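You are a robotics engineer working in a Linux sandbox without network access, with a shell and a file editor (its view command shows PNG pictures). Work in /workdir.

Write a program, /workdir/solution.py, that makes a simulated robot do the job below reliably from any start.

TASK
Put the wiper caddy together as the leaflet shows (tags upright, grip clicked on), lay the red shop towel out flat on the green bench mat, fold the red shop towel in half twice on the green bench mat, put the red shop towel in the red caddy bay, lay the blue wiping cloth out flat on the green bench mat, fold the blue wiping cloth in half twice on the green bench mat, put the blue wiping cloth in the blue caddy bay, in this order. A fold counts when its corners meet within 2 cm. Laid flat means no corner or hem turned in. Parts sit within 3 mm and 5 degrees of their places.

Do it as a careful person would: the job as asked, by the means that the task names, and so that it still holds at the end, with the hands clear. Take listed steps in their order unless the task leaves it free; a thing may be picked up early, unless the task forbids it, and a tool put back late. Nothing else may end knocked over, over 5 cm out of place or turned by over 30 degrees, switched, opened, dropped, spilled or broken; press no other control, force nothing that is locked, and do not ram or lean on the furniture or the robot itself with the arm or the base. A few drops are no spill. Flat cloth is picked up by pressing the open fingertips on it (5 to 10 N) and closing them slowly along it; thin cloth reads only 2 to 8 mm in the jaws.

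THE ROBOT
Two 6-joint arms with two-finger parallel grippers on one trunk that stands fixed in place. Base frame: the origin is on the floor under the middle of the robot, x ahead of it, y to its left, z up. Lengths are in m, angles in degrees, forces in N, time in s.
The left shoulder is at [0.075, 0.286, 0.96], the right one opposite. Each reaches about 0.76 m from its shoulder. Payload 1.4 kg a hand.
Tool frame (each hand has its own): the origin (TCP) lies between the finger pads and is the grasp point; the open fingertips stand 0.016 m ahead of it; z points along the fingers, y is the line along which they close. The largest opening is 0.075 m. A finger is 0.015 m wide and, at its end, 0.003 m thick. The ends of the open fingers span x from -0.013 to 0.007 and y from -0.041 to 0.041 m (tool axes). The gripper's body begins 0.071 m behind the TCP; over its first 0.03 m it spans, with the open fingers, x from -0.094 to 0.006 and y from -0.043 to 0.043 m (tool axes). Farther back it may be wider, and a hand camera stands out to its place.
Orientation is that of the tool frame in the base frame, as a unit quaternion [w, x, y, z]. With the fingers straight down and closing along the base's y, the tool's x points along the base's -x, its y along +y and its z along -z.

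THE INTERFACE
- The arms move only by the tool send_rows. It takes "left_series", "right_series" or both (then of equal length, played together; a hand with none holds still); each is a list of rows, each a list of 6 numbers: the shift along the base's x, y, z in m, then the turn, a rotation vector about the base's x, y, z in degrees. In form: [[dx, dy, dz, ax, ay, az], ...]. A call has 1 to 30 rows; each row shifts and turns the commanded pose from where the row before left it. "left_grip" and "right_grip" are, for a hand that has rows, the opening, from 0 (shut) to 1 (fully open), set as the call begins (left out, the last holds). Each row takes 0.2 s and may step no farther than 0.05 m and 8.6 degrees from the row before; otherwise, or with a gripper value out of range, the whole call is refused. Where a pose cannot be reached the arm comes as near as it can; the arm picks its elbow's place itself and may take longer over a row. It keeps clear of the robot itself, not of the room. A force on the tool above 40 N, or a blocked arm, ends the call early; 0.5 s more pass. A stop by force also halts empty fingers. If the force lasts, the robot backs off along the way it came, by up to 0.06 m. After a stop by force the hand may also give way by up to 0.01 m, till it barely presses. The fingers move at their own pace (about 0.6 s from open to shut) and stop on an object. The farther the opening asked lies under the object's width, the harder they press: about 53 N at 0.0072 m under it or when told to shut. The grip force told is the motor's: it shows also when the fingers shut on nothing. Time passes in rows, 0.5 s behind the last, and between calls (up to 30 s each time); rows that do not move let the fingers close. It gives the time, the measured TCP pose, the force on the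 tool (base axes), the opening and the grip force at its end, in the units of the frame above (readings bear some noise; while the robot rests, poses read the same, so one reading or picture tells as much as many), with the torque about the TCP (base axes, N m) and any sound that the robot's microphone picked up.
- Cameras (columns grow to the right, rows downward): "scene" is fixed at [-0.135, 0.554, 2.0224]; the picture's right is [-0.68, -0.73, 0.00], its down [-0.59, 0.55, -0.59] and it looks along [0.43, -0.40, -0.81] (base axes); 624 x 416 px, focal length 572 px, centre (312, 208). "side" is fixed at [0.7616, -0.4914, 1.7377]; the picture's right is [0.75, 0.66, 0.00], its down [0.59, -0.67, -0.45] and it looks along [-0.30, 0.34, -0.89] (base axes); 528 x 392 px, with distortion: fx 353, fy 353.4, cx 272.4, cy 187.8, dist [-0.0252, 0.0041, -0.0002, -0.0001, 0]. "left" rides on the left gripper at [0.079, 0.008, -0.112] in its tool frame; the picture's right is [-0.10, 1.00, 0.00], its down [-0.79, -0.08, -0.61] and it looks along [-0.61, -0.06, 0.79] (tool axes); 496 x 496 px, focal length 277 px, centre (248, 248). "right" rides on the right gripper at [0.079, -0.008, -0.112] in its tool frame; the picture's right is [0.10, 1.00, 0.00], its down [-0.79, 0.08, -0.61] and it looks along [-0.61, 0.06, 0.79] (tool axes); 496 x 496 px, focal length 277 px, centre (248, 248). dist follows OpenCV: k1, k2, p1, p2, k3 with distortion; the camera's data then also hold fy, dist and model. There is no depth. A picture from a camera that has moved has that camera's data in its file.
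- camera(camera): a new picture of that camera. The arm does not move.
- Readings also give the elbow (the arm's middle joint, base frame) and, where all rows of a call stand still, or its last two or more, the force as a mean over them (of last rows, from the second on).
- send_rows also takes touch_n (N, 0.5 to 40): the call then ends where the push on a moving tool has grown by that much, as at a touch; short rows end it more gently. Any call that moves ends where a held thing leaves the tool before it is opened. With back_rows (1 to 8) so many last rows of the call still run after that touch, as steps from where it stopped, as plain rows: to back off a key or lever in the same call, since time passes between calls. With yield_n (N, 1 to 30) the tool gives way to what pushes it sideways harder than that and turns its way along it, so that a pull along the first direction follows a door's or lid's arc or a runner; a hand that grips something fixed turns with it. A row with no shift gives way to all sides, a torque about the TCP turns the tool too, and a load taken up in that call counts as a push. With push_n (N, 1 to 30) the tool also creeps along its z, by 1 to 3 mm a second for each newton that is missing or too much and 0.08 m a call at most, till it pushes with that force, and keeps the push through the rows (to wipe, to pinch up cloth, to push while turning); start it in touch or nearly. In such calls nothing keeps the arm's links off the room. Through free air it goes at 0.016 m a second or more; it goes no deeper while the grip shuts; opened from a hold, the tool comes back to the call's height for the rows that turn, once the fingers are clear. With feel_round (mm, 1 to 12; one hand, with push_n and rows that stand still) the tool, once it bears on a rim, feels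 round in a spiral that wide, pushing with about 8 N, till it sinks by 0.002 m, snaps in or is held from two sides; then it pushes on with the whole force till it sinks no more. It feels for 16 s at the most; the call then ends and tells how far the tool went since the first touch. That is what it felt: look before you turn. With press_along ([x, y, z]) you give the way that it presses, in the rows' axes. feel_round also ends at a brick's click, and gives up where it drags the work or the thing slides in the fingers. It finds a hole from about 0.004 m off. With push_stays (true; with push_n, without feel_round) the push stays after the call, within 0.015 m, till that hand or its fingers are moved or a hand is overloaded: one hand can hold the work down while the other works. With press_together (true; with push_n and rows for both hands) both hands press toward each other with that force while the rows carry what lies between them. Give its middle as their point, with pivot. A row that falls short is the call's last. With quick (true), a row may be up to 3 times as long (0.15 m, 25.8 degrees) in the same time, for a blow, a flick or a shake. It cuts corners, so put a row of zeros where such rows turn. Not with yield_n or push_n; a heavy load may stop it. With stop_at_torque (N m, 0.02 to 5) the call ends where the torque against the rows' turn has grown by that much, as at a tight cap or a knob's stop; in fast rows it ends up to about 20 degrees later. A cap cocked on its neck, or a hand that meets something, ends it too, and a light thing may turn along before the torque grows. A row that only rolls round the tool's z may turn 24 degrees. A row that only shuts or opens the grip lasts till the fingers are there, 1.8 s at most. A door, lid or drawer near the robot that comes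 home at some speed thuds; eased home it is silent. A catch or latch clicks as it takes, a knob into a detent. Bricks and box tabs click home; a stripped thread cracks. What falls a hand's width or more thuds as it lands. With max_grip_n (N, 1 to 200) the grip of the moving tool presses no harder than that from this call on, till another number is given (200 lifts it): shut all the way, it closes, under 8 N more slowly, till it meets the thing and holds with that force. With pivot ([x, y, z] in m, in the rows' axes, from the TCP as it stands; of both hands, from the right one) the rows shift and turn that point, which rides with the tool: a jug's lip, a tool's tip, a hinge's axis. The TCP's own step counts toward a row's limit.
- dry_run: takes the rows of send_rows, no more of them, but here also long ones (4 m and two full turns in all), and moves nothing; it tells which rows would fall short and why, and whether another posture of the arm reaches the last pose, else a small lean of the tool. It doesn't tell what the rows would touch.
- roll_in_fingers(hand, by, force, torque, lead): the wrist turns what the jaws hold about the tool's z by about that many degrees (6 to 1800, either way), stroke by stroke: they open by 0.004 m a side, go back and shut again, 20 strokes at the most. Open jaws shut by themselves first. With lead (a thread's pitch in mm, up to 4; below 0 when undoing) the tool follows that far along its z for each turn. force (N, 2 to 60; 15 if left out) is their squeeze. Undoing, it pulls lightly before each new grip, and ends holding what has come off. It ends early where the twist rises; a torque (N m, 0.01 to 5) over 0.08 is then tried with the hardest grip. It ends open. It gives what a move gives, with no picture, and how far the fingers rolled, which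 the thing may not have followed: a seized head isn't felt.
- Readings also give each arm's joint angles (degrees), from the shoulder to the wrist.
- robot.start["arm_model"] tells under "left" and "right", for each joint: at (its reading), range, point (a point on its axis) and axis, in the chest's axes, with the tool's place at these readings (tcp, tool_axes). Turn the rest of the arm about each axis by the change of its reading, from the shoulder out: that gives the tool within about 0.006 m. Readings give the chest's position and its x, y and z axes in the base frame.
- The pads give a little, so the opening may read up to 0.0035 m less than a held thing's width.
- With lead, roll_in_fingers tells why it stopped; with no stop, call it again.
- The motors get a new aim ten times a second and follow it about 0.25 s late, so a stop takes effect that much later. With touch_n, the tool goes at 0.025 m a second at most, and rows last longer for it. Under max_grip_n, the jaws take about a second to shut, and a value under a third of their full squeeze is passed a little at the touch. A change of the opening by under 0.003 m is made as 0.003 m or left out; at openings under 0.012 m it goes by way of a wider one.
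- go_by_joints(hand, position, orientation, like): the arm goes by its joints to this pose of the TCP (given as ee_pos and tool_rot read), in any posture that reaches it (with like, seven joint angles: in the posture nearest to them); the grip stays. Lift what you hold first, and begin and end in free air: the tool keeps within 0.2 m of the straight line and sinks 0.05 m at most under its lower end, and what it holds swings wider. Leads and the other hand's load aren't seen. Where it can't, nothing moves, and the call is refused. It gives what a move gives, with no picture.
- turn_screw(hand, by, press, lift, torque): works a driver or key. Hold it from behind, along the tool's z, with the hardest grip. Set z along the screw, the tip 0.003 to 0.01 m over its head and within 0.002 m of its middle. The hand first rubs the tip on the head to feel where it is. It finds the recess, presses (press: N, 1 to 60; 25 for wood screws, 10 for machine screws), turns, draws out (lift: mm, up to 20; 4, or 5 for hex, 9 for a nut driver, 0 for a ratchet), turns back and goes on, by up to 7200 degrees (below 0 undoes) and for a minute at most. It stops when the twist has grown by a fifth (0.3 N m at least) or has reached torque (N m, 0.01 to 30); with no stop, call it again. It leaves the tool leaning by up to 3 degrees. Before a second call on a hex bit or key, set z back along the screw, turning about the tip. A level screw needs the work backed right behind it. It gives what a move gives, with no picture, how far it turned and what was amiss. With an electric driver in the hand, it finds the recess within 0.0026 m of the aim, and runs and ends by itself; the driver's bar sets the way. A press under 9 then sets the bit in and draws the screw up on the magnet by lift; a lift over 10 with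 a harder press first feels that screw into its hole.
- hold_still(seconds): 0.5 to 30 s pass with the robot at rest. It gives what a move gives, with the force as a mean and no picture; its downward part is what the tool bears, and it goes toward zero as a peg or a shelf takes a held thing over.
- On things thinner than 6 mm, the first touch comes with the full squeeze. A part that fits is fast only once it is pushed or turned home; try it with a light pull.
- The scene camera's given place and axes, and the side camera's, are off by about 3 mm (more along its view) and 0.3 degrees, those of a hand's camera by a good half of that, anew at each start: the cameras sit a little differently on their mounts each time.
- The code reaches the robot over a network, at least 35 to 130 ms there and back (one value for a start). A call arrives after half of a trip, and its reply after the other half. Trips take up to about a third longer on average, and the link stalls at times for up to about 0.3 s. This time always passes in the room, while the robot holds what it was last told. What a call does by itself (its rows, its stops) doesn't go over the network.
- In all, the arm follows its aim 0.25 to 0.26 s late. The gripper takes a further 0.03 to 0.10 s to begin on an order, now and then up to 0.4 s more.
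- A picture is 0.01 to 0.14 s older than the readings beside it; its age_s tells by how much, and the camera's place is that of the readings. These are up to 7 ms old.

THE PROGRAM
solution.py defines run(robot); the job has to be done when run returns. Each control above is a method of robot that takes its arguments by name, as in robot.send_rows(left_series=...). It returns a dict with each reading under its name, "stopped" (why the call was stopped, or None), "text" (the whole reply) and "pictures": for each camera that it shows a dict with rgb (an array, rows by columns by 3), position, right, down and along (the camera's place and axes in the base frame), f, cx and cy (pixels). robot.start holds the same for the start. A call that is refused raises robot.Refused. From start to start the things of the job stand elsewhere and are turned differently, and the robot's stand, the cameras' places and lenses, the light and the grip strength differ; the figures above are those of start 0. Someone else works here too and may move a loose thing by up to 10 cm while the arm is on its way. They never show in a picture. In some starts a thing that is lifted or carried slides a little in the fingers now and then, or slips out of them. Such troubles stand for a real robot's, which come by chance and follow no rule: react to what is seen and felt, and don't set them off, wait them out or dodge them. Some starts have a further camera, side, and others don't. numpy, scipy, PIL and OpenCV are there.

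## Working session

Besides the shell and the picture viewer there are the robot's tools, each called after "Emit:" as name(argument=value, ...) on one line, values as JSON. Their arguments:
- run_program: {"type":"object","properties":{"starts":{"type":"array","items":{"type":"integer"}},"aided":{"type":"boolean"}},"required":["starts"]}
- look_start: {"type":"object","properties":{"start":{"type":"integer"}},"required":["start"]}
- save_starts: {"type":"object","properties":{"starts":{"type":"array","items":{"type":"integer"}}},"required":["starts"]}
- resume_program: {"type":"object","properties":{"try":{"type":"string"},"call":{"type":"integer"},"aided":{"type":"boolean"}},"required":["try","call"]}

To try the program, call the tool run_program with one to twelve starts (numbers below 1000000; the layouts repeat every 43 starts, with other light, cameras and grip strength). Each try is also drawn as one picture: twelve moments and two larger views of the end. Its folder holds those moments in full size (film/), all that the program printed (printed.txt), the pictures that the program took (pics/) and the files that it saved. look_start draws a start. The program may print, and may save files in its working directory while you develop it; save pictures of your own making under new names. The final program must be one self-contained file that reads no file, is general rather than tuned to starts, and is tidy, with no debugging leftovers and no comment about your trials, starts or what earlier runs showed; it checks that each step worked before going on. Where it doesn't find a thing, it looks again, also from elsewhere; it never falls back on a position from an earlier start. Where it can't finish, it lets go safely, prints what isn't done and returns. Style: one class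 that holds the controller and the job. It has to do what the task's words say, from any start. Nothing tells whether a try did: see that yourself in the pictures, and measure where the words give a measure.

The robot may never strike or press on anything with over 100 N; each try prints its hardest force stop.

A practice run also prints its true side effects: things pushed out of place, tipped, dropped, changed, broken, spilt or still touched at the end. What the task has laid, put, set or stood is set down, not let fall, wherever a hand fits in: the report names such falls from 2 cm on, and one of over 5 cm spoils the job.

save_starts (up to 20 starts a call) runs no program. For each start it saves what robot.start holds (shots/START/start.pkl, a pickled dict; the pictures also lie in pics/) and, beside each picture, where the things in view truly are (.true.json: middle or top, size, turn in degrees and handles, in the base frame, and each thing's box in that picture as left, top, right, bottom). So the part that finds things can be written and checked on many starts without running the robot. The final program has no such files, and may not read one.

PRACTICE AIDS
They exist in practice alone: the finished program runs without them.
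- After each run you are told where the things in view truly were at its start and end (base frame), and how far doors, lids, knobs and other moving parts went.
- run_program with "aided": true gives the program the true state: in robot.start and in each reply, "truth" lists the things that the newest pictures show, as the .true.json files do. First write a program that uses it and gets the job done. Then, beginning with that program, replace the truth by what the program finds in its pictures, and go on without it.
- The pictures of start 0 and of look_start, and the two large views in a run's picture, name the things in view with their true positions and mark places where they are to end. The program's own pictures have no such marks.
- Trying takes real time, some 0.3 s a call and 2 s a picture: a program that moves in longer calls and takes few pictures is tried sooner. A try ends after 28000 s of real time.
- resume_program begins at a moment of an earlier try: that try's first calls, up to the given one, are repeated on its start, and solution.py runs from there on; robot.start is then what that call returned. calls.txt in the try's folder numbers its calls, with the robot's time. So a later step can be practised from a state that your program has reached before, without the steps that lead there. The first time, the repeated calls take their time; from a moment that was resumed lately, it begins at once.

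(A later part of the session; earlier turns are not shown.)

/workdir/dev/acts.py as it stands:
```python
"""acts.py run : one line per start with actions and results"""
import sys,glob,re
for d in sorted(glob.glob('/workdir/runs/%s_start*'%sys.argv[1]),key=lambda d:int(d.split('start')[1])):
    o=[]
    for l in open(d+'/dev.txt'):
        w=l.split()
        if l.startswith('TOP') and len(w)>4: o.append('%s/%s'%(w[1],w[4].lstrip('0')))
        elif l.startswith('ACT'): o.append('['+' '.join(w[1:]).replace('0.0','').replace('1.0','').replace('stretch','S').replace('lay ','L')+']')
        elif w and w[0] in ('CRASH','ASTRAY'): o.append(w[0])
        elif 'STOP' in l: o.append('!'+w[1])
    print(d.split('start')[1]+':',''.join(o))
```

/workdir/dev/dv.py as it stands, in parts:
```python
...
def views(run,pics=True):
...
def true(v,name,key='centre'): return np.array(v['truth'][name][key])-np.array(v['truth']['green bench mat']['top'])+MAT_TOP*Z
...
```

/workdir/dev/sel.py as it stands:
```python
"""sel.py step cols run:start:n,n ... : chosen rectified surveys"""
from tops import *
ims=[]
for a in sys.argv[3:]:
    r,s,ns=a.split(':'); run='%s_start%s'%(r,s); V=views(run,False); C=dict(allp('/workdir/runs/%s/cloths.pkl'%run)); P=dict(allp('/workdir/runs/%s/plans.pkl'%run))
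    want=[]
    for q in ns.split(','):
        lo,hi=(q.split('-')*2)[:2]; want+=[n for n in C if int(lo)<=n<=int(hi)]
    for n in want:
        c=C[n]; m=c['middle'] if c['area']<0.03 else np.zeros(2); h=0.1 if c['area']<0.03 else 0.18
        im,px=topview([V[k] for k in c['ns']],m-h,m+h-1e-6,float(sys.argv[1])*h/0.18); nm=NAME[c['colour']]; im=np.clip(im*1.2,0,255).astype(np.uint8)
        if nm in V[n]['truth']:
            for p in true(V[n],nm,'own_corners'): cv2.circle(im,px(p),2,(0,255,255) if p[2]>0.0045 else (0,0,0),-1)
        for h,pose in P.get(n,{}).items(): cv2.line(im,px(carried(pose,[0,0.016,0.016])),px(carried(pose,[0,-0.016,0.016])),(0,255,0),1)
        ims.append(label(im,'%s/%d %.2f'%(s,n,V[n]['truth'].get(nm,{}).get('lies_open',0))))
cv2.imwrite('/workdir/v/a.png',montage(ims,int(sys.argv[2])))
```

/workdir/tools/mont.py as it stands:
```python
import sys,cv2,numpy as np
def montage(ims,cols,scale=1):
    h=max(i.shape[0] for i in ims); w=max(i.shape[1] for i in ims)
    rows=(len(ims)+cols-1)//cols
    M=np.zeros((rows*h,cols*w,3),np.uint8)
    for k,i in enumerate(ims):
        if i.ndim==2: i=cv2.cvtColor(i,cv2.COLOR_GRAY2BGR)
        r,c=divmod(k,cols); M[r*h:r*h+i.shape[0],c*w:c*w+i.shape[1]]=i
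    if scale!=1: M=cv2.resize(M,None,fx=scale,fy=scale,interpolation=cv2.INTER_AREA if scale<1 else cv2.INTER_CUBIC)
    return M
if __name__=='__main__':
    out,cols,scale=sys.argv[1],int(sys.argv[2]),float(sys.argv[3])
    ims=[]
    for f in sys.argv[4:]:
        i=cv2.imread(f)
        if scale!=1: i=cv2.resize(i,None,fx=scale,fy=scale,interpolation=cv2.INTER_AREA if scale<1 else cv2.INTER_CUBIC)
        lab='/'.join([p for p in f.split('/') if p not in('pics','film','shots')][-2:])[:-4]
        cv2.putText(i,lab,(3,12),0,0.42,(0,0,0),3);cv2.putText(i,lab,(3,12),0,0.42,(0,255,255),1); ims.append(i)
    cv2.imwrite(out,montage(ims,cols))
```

```bash
cd /workdir; cat dev/f1.py | head -40; python3 dev/f1.py 050 | cut -c1-170; sed -n '/106 /,/117 /p' runs/054_start102/dev.txt | grep -E "^1[01][0-9] " | cut -c1-130
```

```text
import sys,glob,re,numpy as np,ast
for run in sys.argv[1:]:
  for d in sorted(glob.glob('/workdir/runs/%s_start*'%run),key=lambda d:int(d.split('start')[1])):
    L=open(d+'/dev.txt').read().split('\n'); last=None
    for i,l in enumerate(L):
        if l.startswith('HANG top'): last=np.array(ast.literal_eval(l[l.index('[['):l.index(']]')+2]))
        if l.startswith('ACT fold1'):
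            c0=last; rows=[]
            for m in L[i+1:]:
                if re.match(r'\d+ (press|pinch) ',m): rows.append(m)
                if m.startswith('HANG top'): c1=np.array(ast.literal_eval(m[m.index('[['):m.index(']]')+2])); break
            if len(rows)<3: continue
            o=[]
            for h,sg in (('l',1),('r',-1)):
                k=[j for j in np.argsort(c0[:,0]) if c0[j,1]*sg>0]
                if len(k)!=2: continue
                mid=c0[k].mean(0)
                P=[ast.literal_eval(re.search(r'\| %s (\[.*?\])'%h,r).group(1)) for r in rows[:2]]
                op=re.search(r'\| %s .*? op ([\d.]+)'%h,rows[1]).group(1)
                o.append('%s x%+.0f>%+.0f in%.0f z%.0f op%s => dx%+3d dy%+3d'%(h,P[0][0]-mid[0],P[1][0]-mid[0],(mid[1]-P[1][1])*sg,P[1][2],op,*(c1[k[1]]-c1[k[0]])[:2]))
            print(d.split('runs/')[1],len(rows),' | '.join(o))
050_start196 3 l x-4>-4 in13 z23 op2.0 => dx -4 dy +5 | r x-4>-6 in15 z21 op2.6 => dx -6 dy -2
050_start197 3 l x-1>-2 in14 z19 op2.2 => dx+11 dy+17 | r x-4>-5 in15 z22 op2.2 => dx-10 dy +4
050_start197 7 l x+0>-1 in13 z18 op0.3 => dx+25 dy+14 | r x-6>-6 in14 z22 op1.6 => dx-34 dy+19
050_start197 3 l x-6>-6 in16 z18 op2.7 => dx+15 dy +3 | r x-6>-5 in9 z22 op5.7 => dx -5 dy -3
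050_start198 3 l x-5>-5 in13 z20 op2.2 => dx -5 dy-14 | r x-2>-2 in13 z19 op1.3 => dx+30 dy-13
050_start198 7 l x-3>-3 in14 z20 op2.2 => dx +5 dy+17 | r x-1>-0 in12 z19 op0.0 => dx-18 dy+23
050_start199 7 l x+4>+8 in15 z23 op2.3 => dx +3 dy -2 | r x-4>+1 in11 z23 op0.0 => dx -4 dy -7
050_start199 3 l x-0>+1 in12 z23 op2.1 => dx +0 dy +4 | r x-1>+4 in16 z23 op1.5 => dx -1 dy +4
050_start200 7 l x-1>+2 in15 z21 op0.0 => dx-10 dy-22 | r x-2>-4 in15 z24 op0.0 => dx+12 dy-13
050_start200 7 l x-6>-6 in10 z22 op2.0 => dx -5 dy+13 | r x-6>-4 in15 z24 op0.8 => dx -1 dy +1
050_start202 3 l x-0>+1 in17 z22 op2.7 => dx +0 dy -2 | r x-1>-0 in13 z20 op2.2 => dx +2 dy -1
050_start202 3 l x-2>-2 in15 z22 op2.2 => dx -2 dy -2 | r x-4>-3 in8 z20 op2.5 => dx -3 dy -7
050_start202 7 l x-8>-8 in14 z22 op0.0 => dx-29 dy-22 | r x-3>-3 in10 z20 op2.1 => dx -2 dy-24
050_start203 3 l x+1>+2 in14 z19 op2.9 => dx +2 dy -2 | r x-2>-1 in15 z20 op2.8 => dx +1 dy -2
050_start219 3 l x-3>-3 in14 z18 op2.1 => dx +1 dy +3 | r x+3>+2 in14 z23 op1.5 => dx -3 dy +0
050_start219 3 l x-3>-3 in16 z17 op2.1 => dx +1 dy +1 | r x-3>-2 in15 z23 op2.1 => dx +1 dy -2
050_start223 3 l x+2>+2 in14 z21 op2.1 => dx +8 dy +0 | r x-5>-4 in15 z18 op2.3 => dx +8 dy -2
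050_start226 3 l x-3>-3 in14 z21 op2.0 => dx +1 dy +7 | r x-3>+4 in18 z21 op2.0 => dx-15 dy +9
050_start226 3 l x-1>+2 in18 z21 op2.0 => dx+14 dy-15 | r x-0>-2 in15 z21 op2.0 => dx +2 dy -4
106 press 4r 3s t=187 | l [-119.9, 125.2, 21.2] e[3.1, -1.2, 8.8] F[0.2, -0.6, 9.1] op 0.0/42  
107 comb 6r 4s t=188 | l [-158.9, 120.1, 21.6] e[30.1, -13.2, 10.2] F[5.8, 0.3, 3.3] op 0.0/41  
109 comb 5r 5s t=190 | l [-152.7, 121.8, 21.1] e[-16.9, 1.1, 6.6] F[-5.0, -0.4, 7.9] op 0.0/41  
111 comb 2r 3s t=192 | l [-150.6, 122.9, 21.3] e[-30.5, 1.3, 6.2] F[-6.3, -0.7, 8.5] op 0.0/42  
113 comb 2r 3s t=193 | l [-144.6, 124.1, 21.2] e[-39.7, 2.5, 5.8] F[-5.7, -0.8, 8.0] op 0.0/42  
115 comb 2r 3s t=194 | l [-127.8, 125.3, 20.9] e[-38.2, 4.1, 5.5] F[-6.1, 0.1, 7.5] op 0.0/42  
117 lift_off 4r 4s t=196 | l [-130.6, 125.0, 80.9] e[-2.9, -0.4, -0.0] F[0.3, -0.5, 0.1] op 0.0/42  
```

```bash
cd /workdir; cat > dev/pin3.py <<'E'
import sys,glob,re,numpy as np,ast
E=[]
for run in sys.argv[1:]:
  for d in sorted(glob.glob('/workdir/runs/%s_start*'%run)):
    L=[l for l in open(d+'/dev.txt') if re.match(r'\d+ |ACT',l)]; act=''; k=0
    for i,l in enumerate(L[:-1]):
        if l.startswith('ACT'): act=l.split()[1]; k=0
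        if ' press ' in l and re.match(r'\d+ (pinch|fold_again) 1r',L[i+1]):
            k+=1
            for h in 'lr':
                a,b=[re.search(r'\| %s (\[.*?\]) e(\[.*?\]) F(\[.*?\]) op ([\d.]+)/(\d+)'%h,x) for x in (l,L[i+1])]
                if a and b and k==1: E.append((d[-3:],act,h,eval(a[1])[2],eval(a[2])[2],eval(a[3])[2],float(b[4]),float(b[5]),np.hypot(*(np.array(eval(b[1]))-eval(a[1]))[:2]),eval(b[1])[2]-eval(a[1])[2],np.hypot(*eval(a[3])[:2])))
op=np.array([e[6] for e in E]); print(len(E),np.histogram(op,[0,0.2,0.8,1.2,1.7,2,2.5,3,4,6,99])[0])
for j,nm in ((0,'start'),(1,'act'),(2,'hand')): print(nm,{v:'%d/%d'%(sum(e[6]<1.2 for e in E if e[j]==v),sum(e[j]==v for e in E)) for v in sorted({e[j] for e in E})})
for j,nm in ((3,'z'),(4,'ez'),(5,'Fz'),(7,'grip'),(8,'moved'),(9,'dz'),(10,'Fxy')):
    x=np.array([e[j] for e in E]); o=np.argsort(x); print(nm,['%.1f:%d%%'%(x[p].mean(),100*(op[p]<1.2).mean()) for p in np.array_split(o,6)])
E
python3 dev/pin3.py 046 050
```

```text
802 [ 39   4   6  41  55 334 111  90  65  57]
start {'102': '0/31', '103': '2/31', '104': '1/29', '105': '2/23', '107': '2/31', '111': '1/27', '114': '4/29', '196': '4/39', '197': '3/44', '198': '5/41', '199': '2/26', '200': '4/39', '201': '2/31', '202': '4/43', '203': '2/29', '215': '3/57', '219': '1/30', '223': '0/37', '226': '1/42', 't86': '2/29', 't87': '1/25', 't88': '2/27', 't89': '0/35', 't94': '1/27'}
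act {'blue': '0/14', 'fold1': '9/70', 'fold2': '1/18', 'lay': '39/678', 'red': '0/22'}
hand {'l': '26/428', 'r': '23/374'}
z ['18.4:6%', '19.9:4%', '20.8:7%', '21.6:4%', '22.3:7%', '23.7:6%']
ez ['11.4:5%', '17.5:8%', '21.0:5%', '24.6:7%', '28.4:5%', '36.6:3%']
Fz ['6.7:8%', '7.7:3%', '8.3:5%', '8.8:5%', '9.6:6%', '11.5:6%']
grip ['7.5:6%', '16.0:4%', '32.5:10%', '46.3:11%', '53.3:1%', '57.0:1%']
moved ['0.5:1%', '1.1:5%', '1.9:5%', '2.9:7%', '4.3:9%', '7.5:8%']
dz ['-0.6:6%', '-0.2:8%', '-0.1:6%', '0.1:4%', '0.2:6%', '0.7:3%']
Fxy ['0.3:8%', '0.7:3%', '1.0:6%', '1.3:5%', '1.7:6%', '2.8:5%']
```

```bash
cd /workdir; python3 dev/acts.py 050 | grep -E "^(215|199)" | cut -c1-900; grep -n -m3 -B4 -A2 "STOP" runs/050_start215/dev.txt | cut -c1-330 | tail -22; grep REPORT runs/050_start199/dev.txt; cd dev; python3 -c "
from dv import *
V=views('050_start199',False); last=None
for n,v in V.items():
    if 'blue tag' in v['truth'] and 'green bench mat' in v['truth']:
        p=(true(v,'blue tag')*1000).round()
        if last is None or abs(p-last).max()>2: print(n,p,v['truth']['blue tag'].get('tilt')); last=p
"
```

```text
199: [red]173/.27185/.32[L-1]199/.41[L1]214/.67[L-1]228/.81[S 1 4]236/.89[S 0 9]!hover[L1]247/.87[S -1 4]255/.9[S 0 9]263/.91[S 0 9]271/.92[L-1]285/.86[S 1 4]292/.98[fold1]308/.5[fold2]355/.26[stow][blue]381/.25393/.29[L-1]406/.37[L1]421/.58[L-1]!hover428/.58[L-1]438/.54[L-1]453/.87[S 1 4]460/.98[fold1]472/.51[fold2]522/.27[stow]ASTRAY
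215: [red]180/.26192/.27[L-1]207/.38[L1]224/.37[L-1]243/.4[L1]259/.32[L-1]273/.27[L1]289/.26[L1]306/.44[L-1]!follow321/.36[L1]336/.38[L-1]!follow!follow!follow!survey349/.17[L1]!follow!follow!follow!follow!follow!follow365/.21[L-1]378/.36[L1]!follow390/.34[L1]!follow407/.34[L-1]417/.36[L1]!follow!follow!follow430/.22[L-1]!follow!let_go446/.23[L-1]!follow!follow!let_go460/.62[L1]!follow!follow!follow473/.25[L1]!follow!follow!follow486/.25[L1]!follow!follow!follow!follow!follow!follow!follow!survey503/.21[L1]!follow!follow!follow!follow517/.25[L-1]!follow!follow!follow!follow!follow538/.17[L1]!hover547/.18[L1]!follow!follow!follow!survey560/.18[L1]!follow576/.28[L1]!follow593/.28[L1]!follow!follow605/.26[L-1]!follow622/.34
386-307 hover 15r 5s t=556 | l [24.0, 19.8, 36.8] e[1.3, -0.2, 1.6] F[0.3, -0.5, 0.1] op 36.0/0 | r [157.1, -129.0, 38.0] e[1.8, 1.6, 2.1] F[-3.8, -0.7, 0.3] op 36.0/0 {'max_grip_n': 200} 
387-308 press 10r 9s t=558 | l [20.2, 19.6, 21.9] e[26.6, -20.1, 35.0] F[-1.6, 2.0, 10.5] op 36.0/0 | r [155.5, -128.2, 21.8] e[24.2, 9.6, 34.2] F[0.1, 0.3, 8.9] op 35.9/0  
388-309 pinch 1r 7s t=560 | l [19.8, 18.1, 22.6] e[26.2, -21.6, 35.7] F[-1.0, 1.3, 9.5] op 5.2/34 | r [155.9, -127.6, 22.1] e[24.6, 10.2, 34.5] F[-0.5, -0.2, 7.6] op 2.0/53  
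389-310 pinch 4r 7s t=562 | l [15.7, 20.6, 43.3] e[-6.1, 2.1, -8.5] F[1.9, -1.5, -1.0] op 1.8/15 | r [152.5, -127.0, 49.3] e[-2.2, 2.6, -1.7] F[1.5, 0.1, -0.2] op 1.9/53  
390:311 follow 9r 4s t=562 | l [19.5, 16.7, 125.6] e[-37.5, -93.5, -185.9] F[-1.4, -1.3, -0.8] op 0.0/0 | r [148.2, -124.7, 124.1] e[92.7, -25.6, -190.6] F[1.7, 1.5, -0.4] op 1.9/53  STOP stopped in row 3 (left hand): the held thing left the tool; the commanded pose is now the measured one
391-    >> ['stopped in row 3 (left hand): the held thing left the tool; the commanded pose is now the measured one']
392-312 follow 11r 10s t=565 | l [65.9, 114.9, 314.3] e[8.4, -1.8, -0.3] F[-3.0, 1.4, -3.0] op 0.0/0 | r [35.6, -93.6, 251.8] e[-19.6, 19.8, -60.0] F[-7.4, 6.8, -19.9] op 1.9/53  
--
428-337 hover 19r 6s t=612 | l [148.2, 73.8, 43.6] e[-1.2, -0.3, 5.4] F[-3.5, 0.6, 0.7] op 36.0/0 | r [15.9, 46.2, 40.0] e[-0.6, 2.1, 4.1] F[-0.3, -0.5, 0.2] op 36.0/0 {'max_grip_n': 200} 
429-338 press 10r 11s t=615 | l [152.7, 74.7, 22.0] e[16.3, -15.8, 45.5] F[3.3, 0.4, 7.5] op 36.0/0 | r [16.1, 45.9, 22.7] e[17.2, 18.1, 33.8] F[0.0, 0.2, 10.9] op 35.9/0  
430-339 pinch 1r 21s t=621 | l [140.0, 78.0, 21.6] e[3.4, -12.5, 44.2] F[-1.9, 0.6, 8.5] op 2.1/53 | r [17.3, 46.1, 23.4] e[18.4, 18.3, 34.6] F[-0.5, -0.1, 9.0] op 4.1/11  
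431-340 pinch 4r 7s t=622 | l [147.2, 77.1, 52.5] e[-3.1, 1.1, -2.0] F[-4.6, 0.0, 0.5] op 2.1/53 | r [14.1, 42.7, 46.5] e[-1.6, -2.0, -4.8] F[-0.7, -1.1, -1.3] op 3.5/8  
432:341 follow 13r 14s t=625 | l [84.7, 71.2, 184.5] e[27.7, 3.1, -131.1] F[2.8, 0.3, 0.6] op 2.1/53 | r [-9.8, 6.4, 129.8] e[-64.7, 76.8, -181.6] F[0.7, 0.9, -3.2] op 1.6/52  STOP stopped in row 11 (right hand): the force on the tool passed its limit at 48 N (the readings are from after the stop) (forearm on the other arm); the
433-    >> ['the right forearm leant on something, up to 30 N', 'stopped in row 11 (right hand): the force on the tool passed its limit at 48 N (the readings are from after the stop) (forearm on the other arm); the commanded pose is now the measured one']
434:342 follow 12r 13s t=628 | l [44.3, 74.1, 216.1] e[-11.8, -5.2, -99.9] F[2.0, -1.1, -0.5] op 2.1/53 | r [2.7, -10.6, 120.4] e[-52.9, 72.3, -190.9] F[1.2, -0.5, -0.9] op 1.6/53  STOP stopped in row 9 (right hand): the force on the tool passed its limit at 47 N (the readings are from after the stop) (forearm on the other arm);
435-    >> ['the right forearm leant on something, up to 17 N', 'stopped in row 9 (right hand): the force on the tool passed its limit at 47 N (the readings are from after the stop) (forearm on the other arm); the commanded pose is now the measured one']
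436-PINCH width 0.129 [0.0021, 0.0016] -1.0 {'left': np.float64(57.0), 'right': np.float64(87.21772155162756)}
REPORT 49 divider true [-191.   93.    2.] yaw 65 tilt 0 caddy [0. 0.]
REPORT 53 divider true [-0.  1. 71.] yaw 0 tilt 0 caddy [0. 0.] belief [ 0.9  1.4 71.2] [-0.   0.3 -0. ]
REPORT 56 divider true [-1. -1. 55.] yaw 0 tilt 3 caddy [0. 0.] belief [-2.8 -1.1 55.3] [-0.1  3.5 -0.1]
REPORT 58 divider true [-0. -0. 32.] yaw 0 tilt 1 caddy [0. 0.] belief [-0.8  0.3 32.6] [-0.2  1.   0.1]
REPORT 60 divider true [-0. -0.  0.] yaw 0 tilt 0 caddy [0. 0.] belief [-0.6 -0.1 -0.1] [0.1 0.3 0.1]
REPORT 67 divider true [-0. -0.  0.] yaw 0 tilt 0 caddy [0. 0.]
REPORT 77 grip true [ 205. -211.  -74.] yaw -9 tilt 0 caddy [0. 0.]
REPORT 81 grip true [275.  36. -72.] yaw -90 tilt 1 caddy [0. 0.]
REPORT 93 grip true [275.  36. -72.] yaw -90 tilt 0 caddy [0. 0.]
REPORT 97 grip true [ 2.  0. 39.] yaw 0 tilt 0 caddy [0. 0.] belief [-0.3 -0.1 39.5] [ 0.2  0.3 -0.1]
REPORT 100 grip true [ 2.  1. 16.] yaw 0 tilt 1 caddy [0. 0.] belief [-0.4  0.6 16.1] [-0.  -0.2 -0. ]
REPORT 102 grip true [-0. -0.  6.] yaw 0 tilt 1 caddy [0. 0.] belief [-0.2  0.3  5.9] [-0.1  0.1  0.1]
REPORT 106 grip true [ 1.  1. -0.] yaw 0 tilt 0 caddy [0. 0.] belief [ 0.2  0.5 -0. ] [ 0.2  0.4 -0. ]
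REPORT 113 grip true [ 1.  0. -0.] yaw 0 tilt 0 caddy [0. 0.]
REPORT 123 red tag true [ 150. -262.    2.] yaw -3 tilt 0 caddy [0. 0.]
REPORT 127 red tag true [ 6.  2. 59.] yaw 0 tilt 1 caddy [0. 0.] belief [ 3.6  1.4 59.7] [ 0.3 -0.3  0. ]
REPORT 130 red tag true [ 7.  8. 41.] yaw 0 tilt 11 caddy [0. 0.] belief [-3.2  5.5 43.8] [ 0.2 11.2  0.2]
REPORT 132 red tag true [-0.  0. 14.] yaw 0 tilt 1 caddy [0. 0.] belief [-2.3 -1.1 15.2] [0.4 0.7 0.1]
REPORT 134 red tag true [-0.  0. 13.] yaw 0 tilt 0 caddy [0. 0.] belief [-1.8 -1.2 13.9] [-0.   0.3  0.2]
REPORT 141 red tag true [-0.  0.  0.] yaw 0 tilt 0 caddy [0. 0.]
REPORT 151 blue tag true [ 116. -272.    2.] yaw -14 tilt 0 caddy [0. 0.]
REPORT 155 blue tag true [ 1.  3. 54.] yaw 0 tilt 1 caddy [0. 0.] belief [-0.6  0.3 59. ] [ 0.2 -0.1  0.1]
REPORT 158 blue tag true [ 3.  8. 36.] yaw 0 tilt 12 caddy [0. 0.] belief [-5.   6.8 43. ] [-0.1 11.5  0.1]
REPORT 160 blue tag true [ 5.  6. 12.] yaw 1 tilt 2 caddy [0. 0.] belief [ 4.2  3.7 18. ] [ 1.3 -0.4  0.5]
REPORT 162 blue tag true [ 5.  6. 12.] yaw 1 tilt 1 caddy [0. 0.] belief [ 3.9  4.3 17.8] [ 1.1 -0.7  0.6]
REPORT 169 blue tag true [ 5.  7. -4.] yaw 0 tilt 3 caddy [0. 0.]
2 [ 255. -476.   41.] 0
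154 [ 141. -199.   93.] 1
158 [ 143. -194.   75.] 12
160 [ 145. -196.   51.] 2
166 [ 145. -195.   35.] 3
536 [ 145. -187.   29.] 37
```

```bash
cd /workdir/dev; python3 sel.py 0.0017 7 050:215:192-473; cd ..; grep -E "STOP|>>" runs/050_start215/dev.txt | grep -o -E "\(([a-z ]+ on [a-z ]+)\)|held thing left|leant on [a-z ]+" | sort | uniq -c; grep -E "^(29[0-9]|30[0-9]|31[0-9]) " runs/050_start215/dev.txt | grep -v look | sed -E 's/e\[[^]]*\] //g' | cut -c1-150 | tail -22
```

```text
      6 (forearm on the other arm)
      4 (hand on the other arm)
     12 held thing left
      5 leant on something
295 follow 1r 3s t=537 | l [-64.8, 115.2, 315.1] F[2.3, -1.4, 0.6] op 3.2/53 | r [-63.9, -112.4, 314.8] F[-0.1, 0.1, -0.6] op 2.0/53  
296 follow 1r 3s t=538 | l [-64.6, 129.7, 316.1] F[-1.6, 0.5, -1.6] op 3.2/53 | r [-63.1, -126.0, 315.7] F[2.0, 2.3, 2.1] op 2.0/53  
297 follow 1r 3s t=538 | l [-62.9, 141.6, 315.1] F[0.1, -1.2, 1.0] op 3.2/53 | r [-63.6, -137.8, 315.0] F[1.8, 0.9, 1.0] op 2.0/53  
298 follow 1r 3s t=539 | l [-63.5, 151.8, 316.9] F[-0.5, -1.0, -0.8] op 3.2/53 | r [-63.7, -149.1, 315.9] F[1.5, 2.0, 1.0] op 2.0/53  
299 follow 16r 15s t=543 | l [131.1, 150.8, 31.9] F[-1.7, -0.4, 0.4] op 3.2/53 | r [133.1, -146.3, 30.1] F[3.9, 1.9, -0.3] op 2.0/52  
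300 let_go 1r 4s t=544 | l [129.3, 154.0, 30.1] F[0.3, 0.2, 0.7] op 30.2/0 | r [130.7, -147.6, 29.5] F[0.2, 0.8, 0.2] op 30.0/0  
301 let_go 2r 4s t=545 | l [127.0, 154.5, 109.8] F[-3.3, 0.5, -0.3] op 30.2/0 | r [129.6, -152.9, 105.4] F[-2.2, -0.5, 0.1] op 30.0/0  
302 survey 13r 5s t=549 | l [-127.6, 128.4, 326.4] F[1.5, -1.3, 0.9] op 0.0/39 | r [-129.8, -128.1, 329.0] F[-0.2, -0.7, -1.7] op 0.0/40  
305 whole_cloth 8r 3s t=551 | l [22.7, 49.1, 256.6] F[-2.7, 1.6, -1.4] op 0.0/39 | r [-169.4, -431.4, 251.4] F[-1.8, 1.5, -0.5] op 0.0/41  
307 hover 15r 5s t=556 | l [24.0, 19.8, 36.8] F[0.3, -0.5, 0.1] op 36.0/0 | r [157.1, -129.0, 38.0] F[-3.8, -0.7, 0.3] op 36.0/0 {'max_grip_n': 200} 
308 press 10r 9s t=558 | l [20.2, 19.6, 21.9] F[-1.6, 2.0, 10.5] op 36.0/0 | r [155.5, -128.2, 21.8] F[0.1, 0.3, 8.9] op 35.9/0  
309 pinch 1r 7s t=560 | l [19.8, 18.1, 22.6] F[-1.0, 1.3, 9.5] op 5.2/34 | r [155.9, -127.6, 22.1] F[-0.5, -0.2, 7.6] op 2.0/53  
310 pinch 4r 7s t=562 | l [15.7, 20.6, 43.3] F[1.9, -1.5, -1.0] op 1.8/15 | r [152.5, -127.0, 49.3] F[1.5, 0.1, -0.2] op 1.9/53  
311 follow 9r 4s t=562 | l [19.5, 16.7, 125.6] F[-1.4, -1.3, -0.8] op 0.0/0 | r [148.2, -124.7, 124.1] F[1.7, 1.5, -0.4] op 1.9/53  STOP stopped in ro
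312 follow 11r 10s t=565 | l [65.9, 114.9, 314.3] F[-3.0, 1.4, -3.0] op 0.0/0 | r [35.6, -93.6, 251.8] F[-7.4, 6.8, -19.9] op 1.9/53  
313 follow 1r 3s t=566 | l [59.7, 130.6, 311.2] F[-0.1, -0.9, -0.2] op 0.0/0 | r [34.6, -101.4, 250.1] F[1.1, 9.2, -16.8] op 1.9/53  
314 follow 1r 3s t=567 | l [56.6, 143.4, 313.5] F[2.4, -1.8, 1.9] op 0.0/0 | r [35.7, -108.9, 248.7] F[-0.3, 10.3, -19.1] op 1.9/53  
315 follow 16r 17s t=571 | l [-129.7, 139.9, 25.5] F[1.8, -0.6, -0.7] op 0.0/0 | r [-135.2, -132.3, 28.0] F[-1.3, -0.4, 4.2] op 1.9/52  
316 press 4r 6s t=572 | l [-130.6, 132.5, 22.9] F[-0.6, 1.4, 5.6] op 0.0/0 | r [-134.3, -132.4, 26.4] F[-2.7, -0.2, 13.5] op 1.9/54  
317 lay_out 1r 6s t=574 | l [-146.6, 135.0, 24.4] F[-4.9, 0.7, 12.0] op 39.5/0 | r [-136.1, -131.9, 28.2] F[-0.2, -0.9, 1.2] op 39.9/0  
318 lift_off 4r 5s t=575 | l [-147.6, 135.8, 80.8] F[-1.4, 1.0, 0.1] op 40.0/0 | r [-138.6, -132.6, 87.2] F[-0.6, -0.3, -1.0] op 39.9/0  
319 survey 11r 4s t=578 | l [-129.8, 130.7, 329.3] F[0.1, -0.4, 0.9] op 0.0/41 | r [-129.5, -130.7, 329.9] F[0.1, 0.0, 0.7] op 0.0/41  
```

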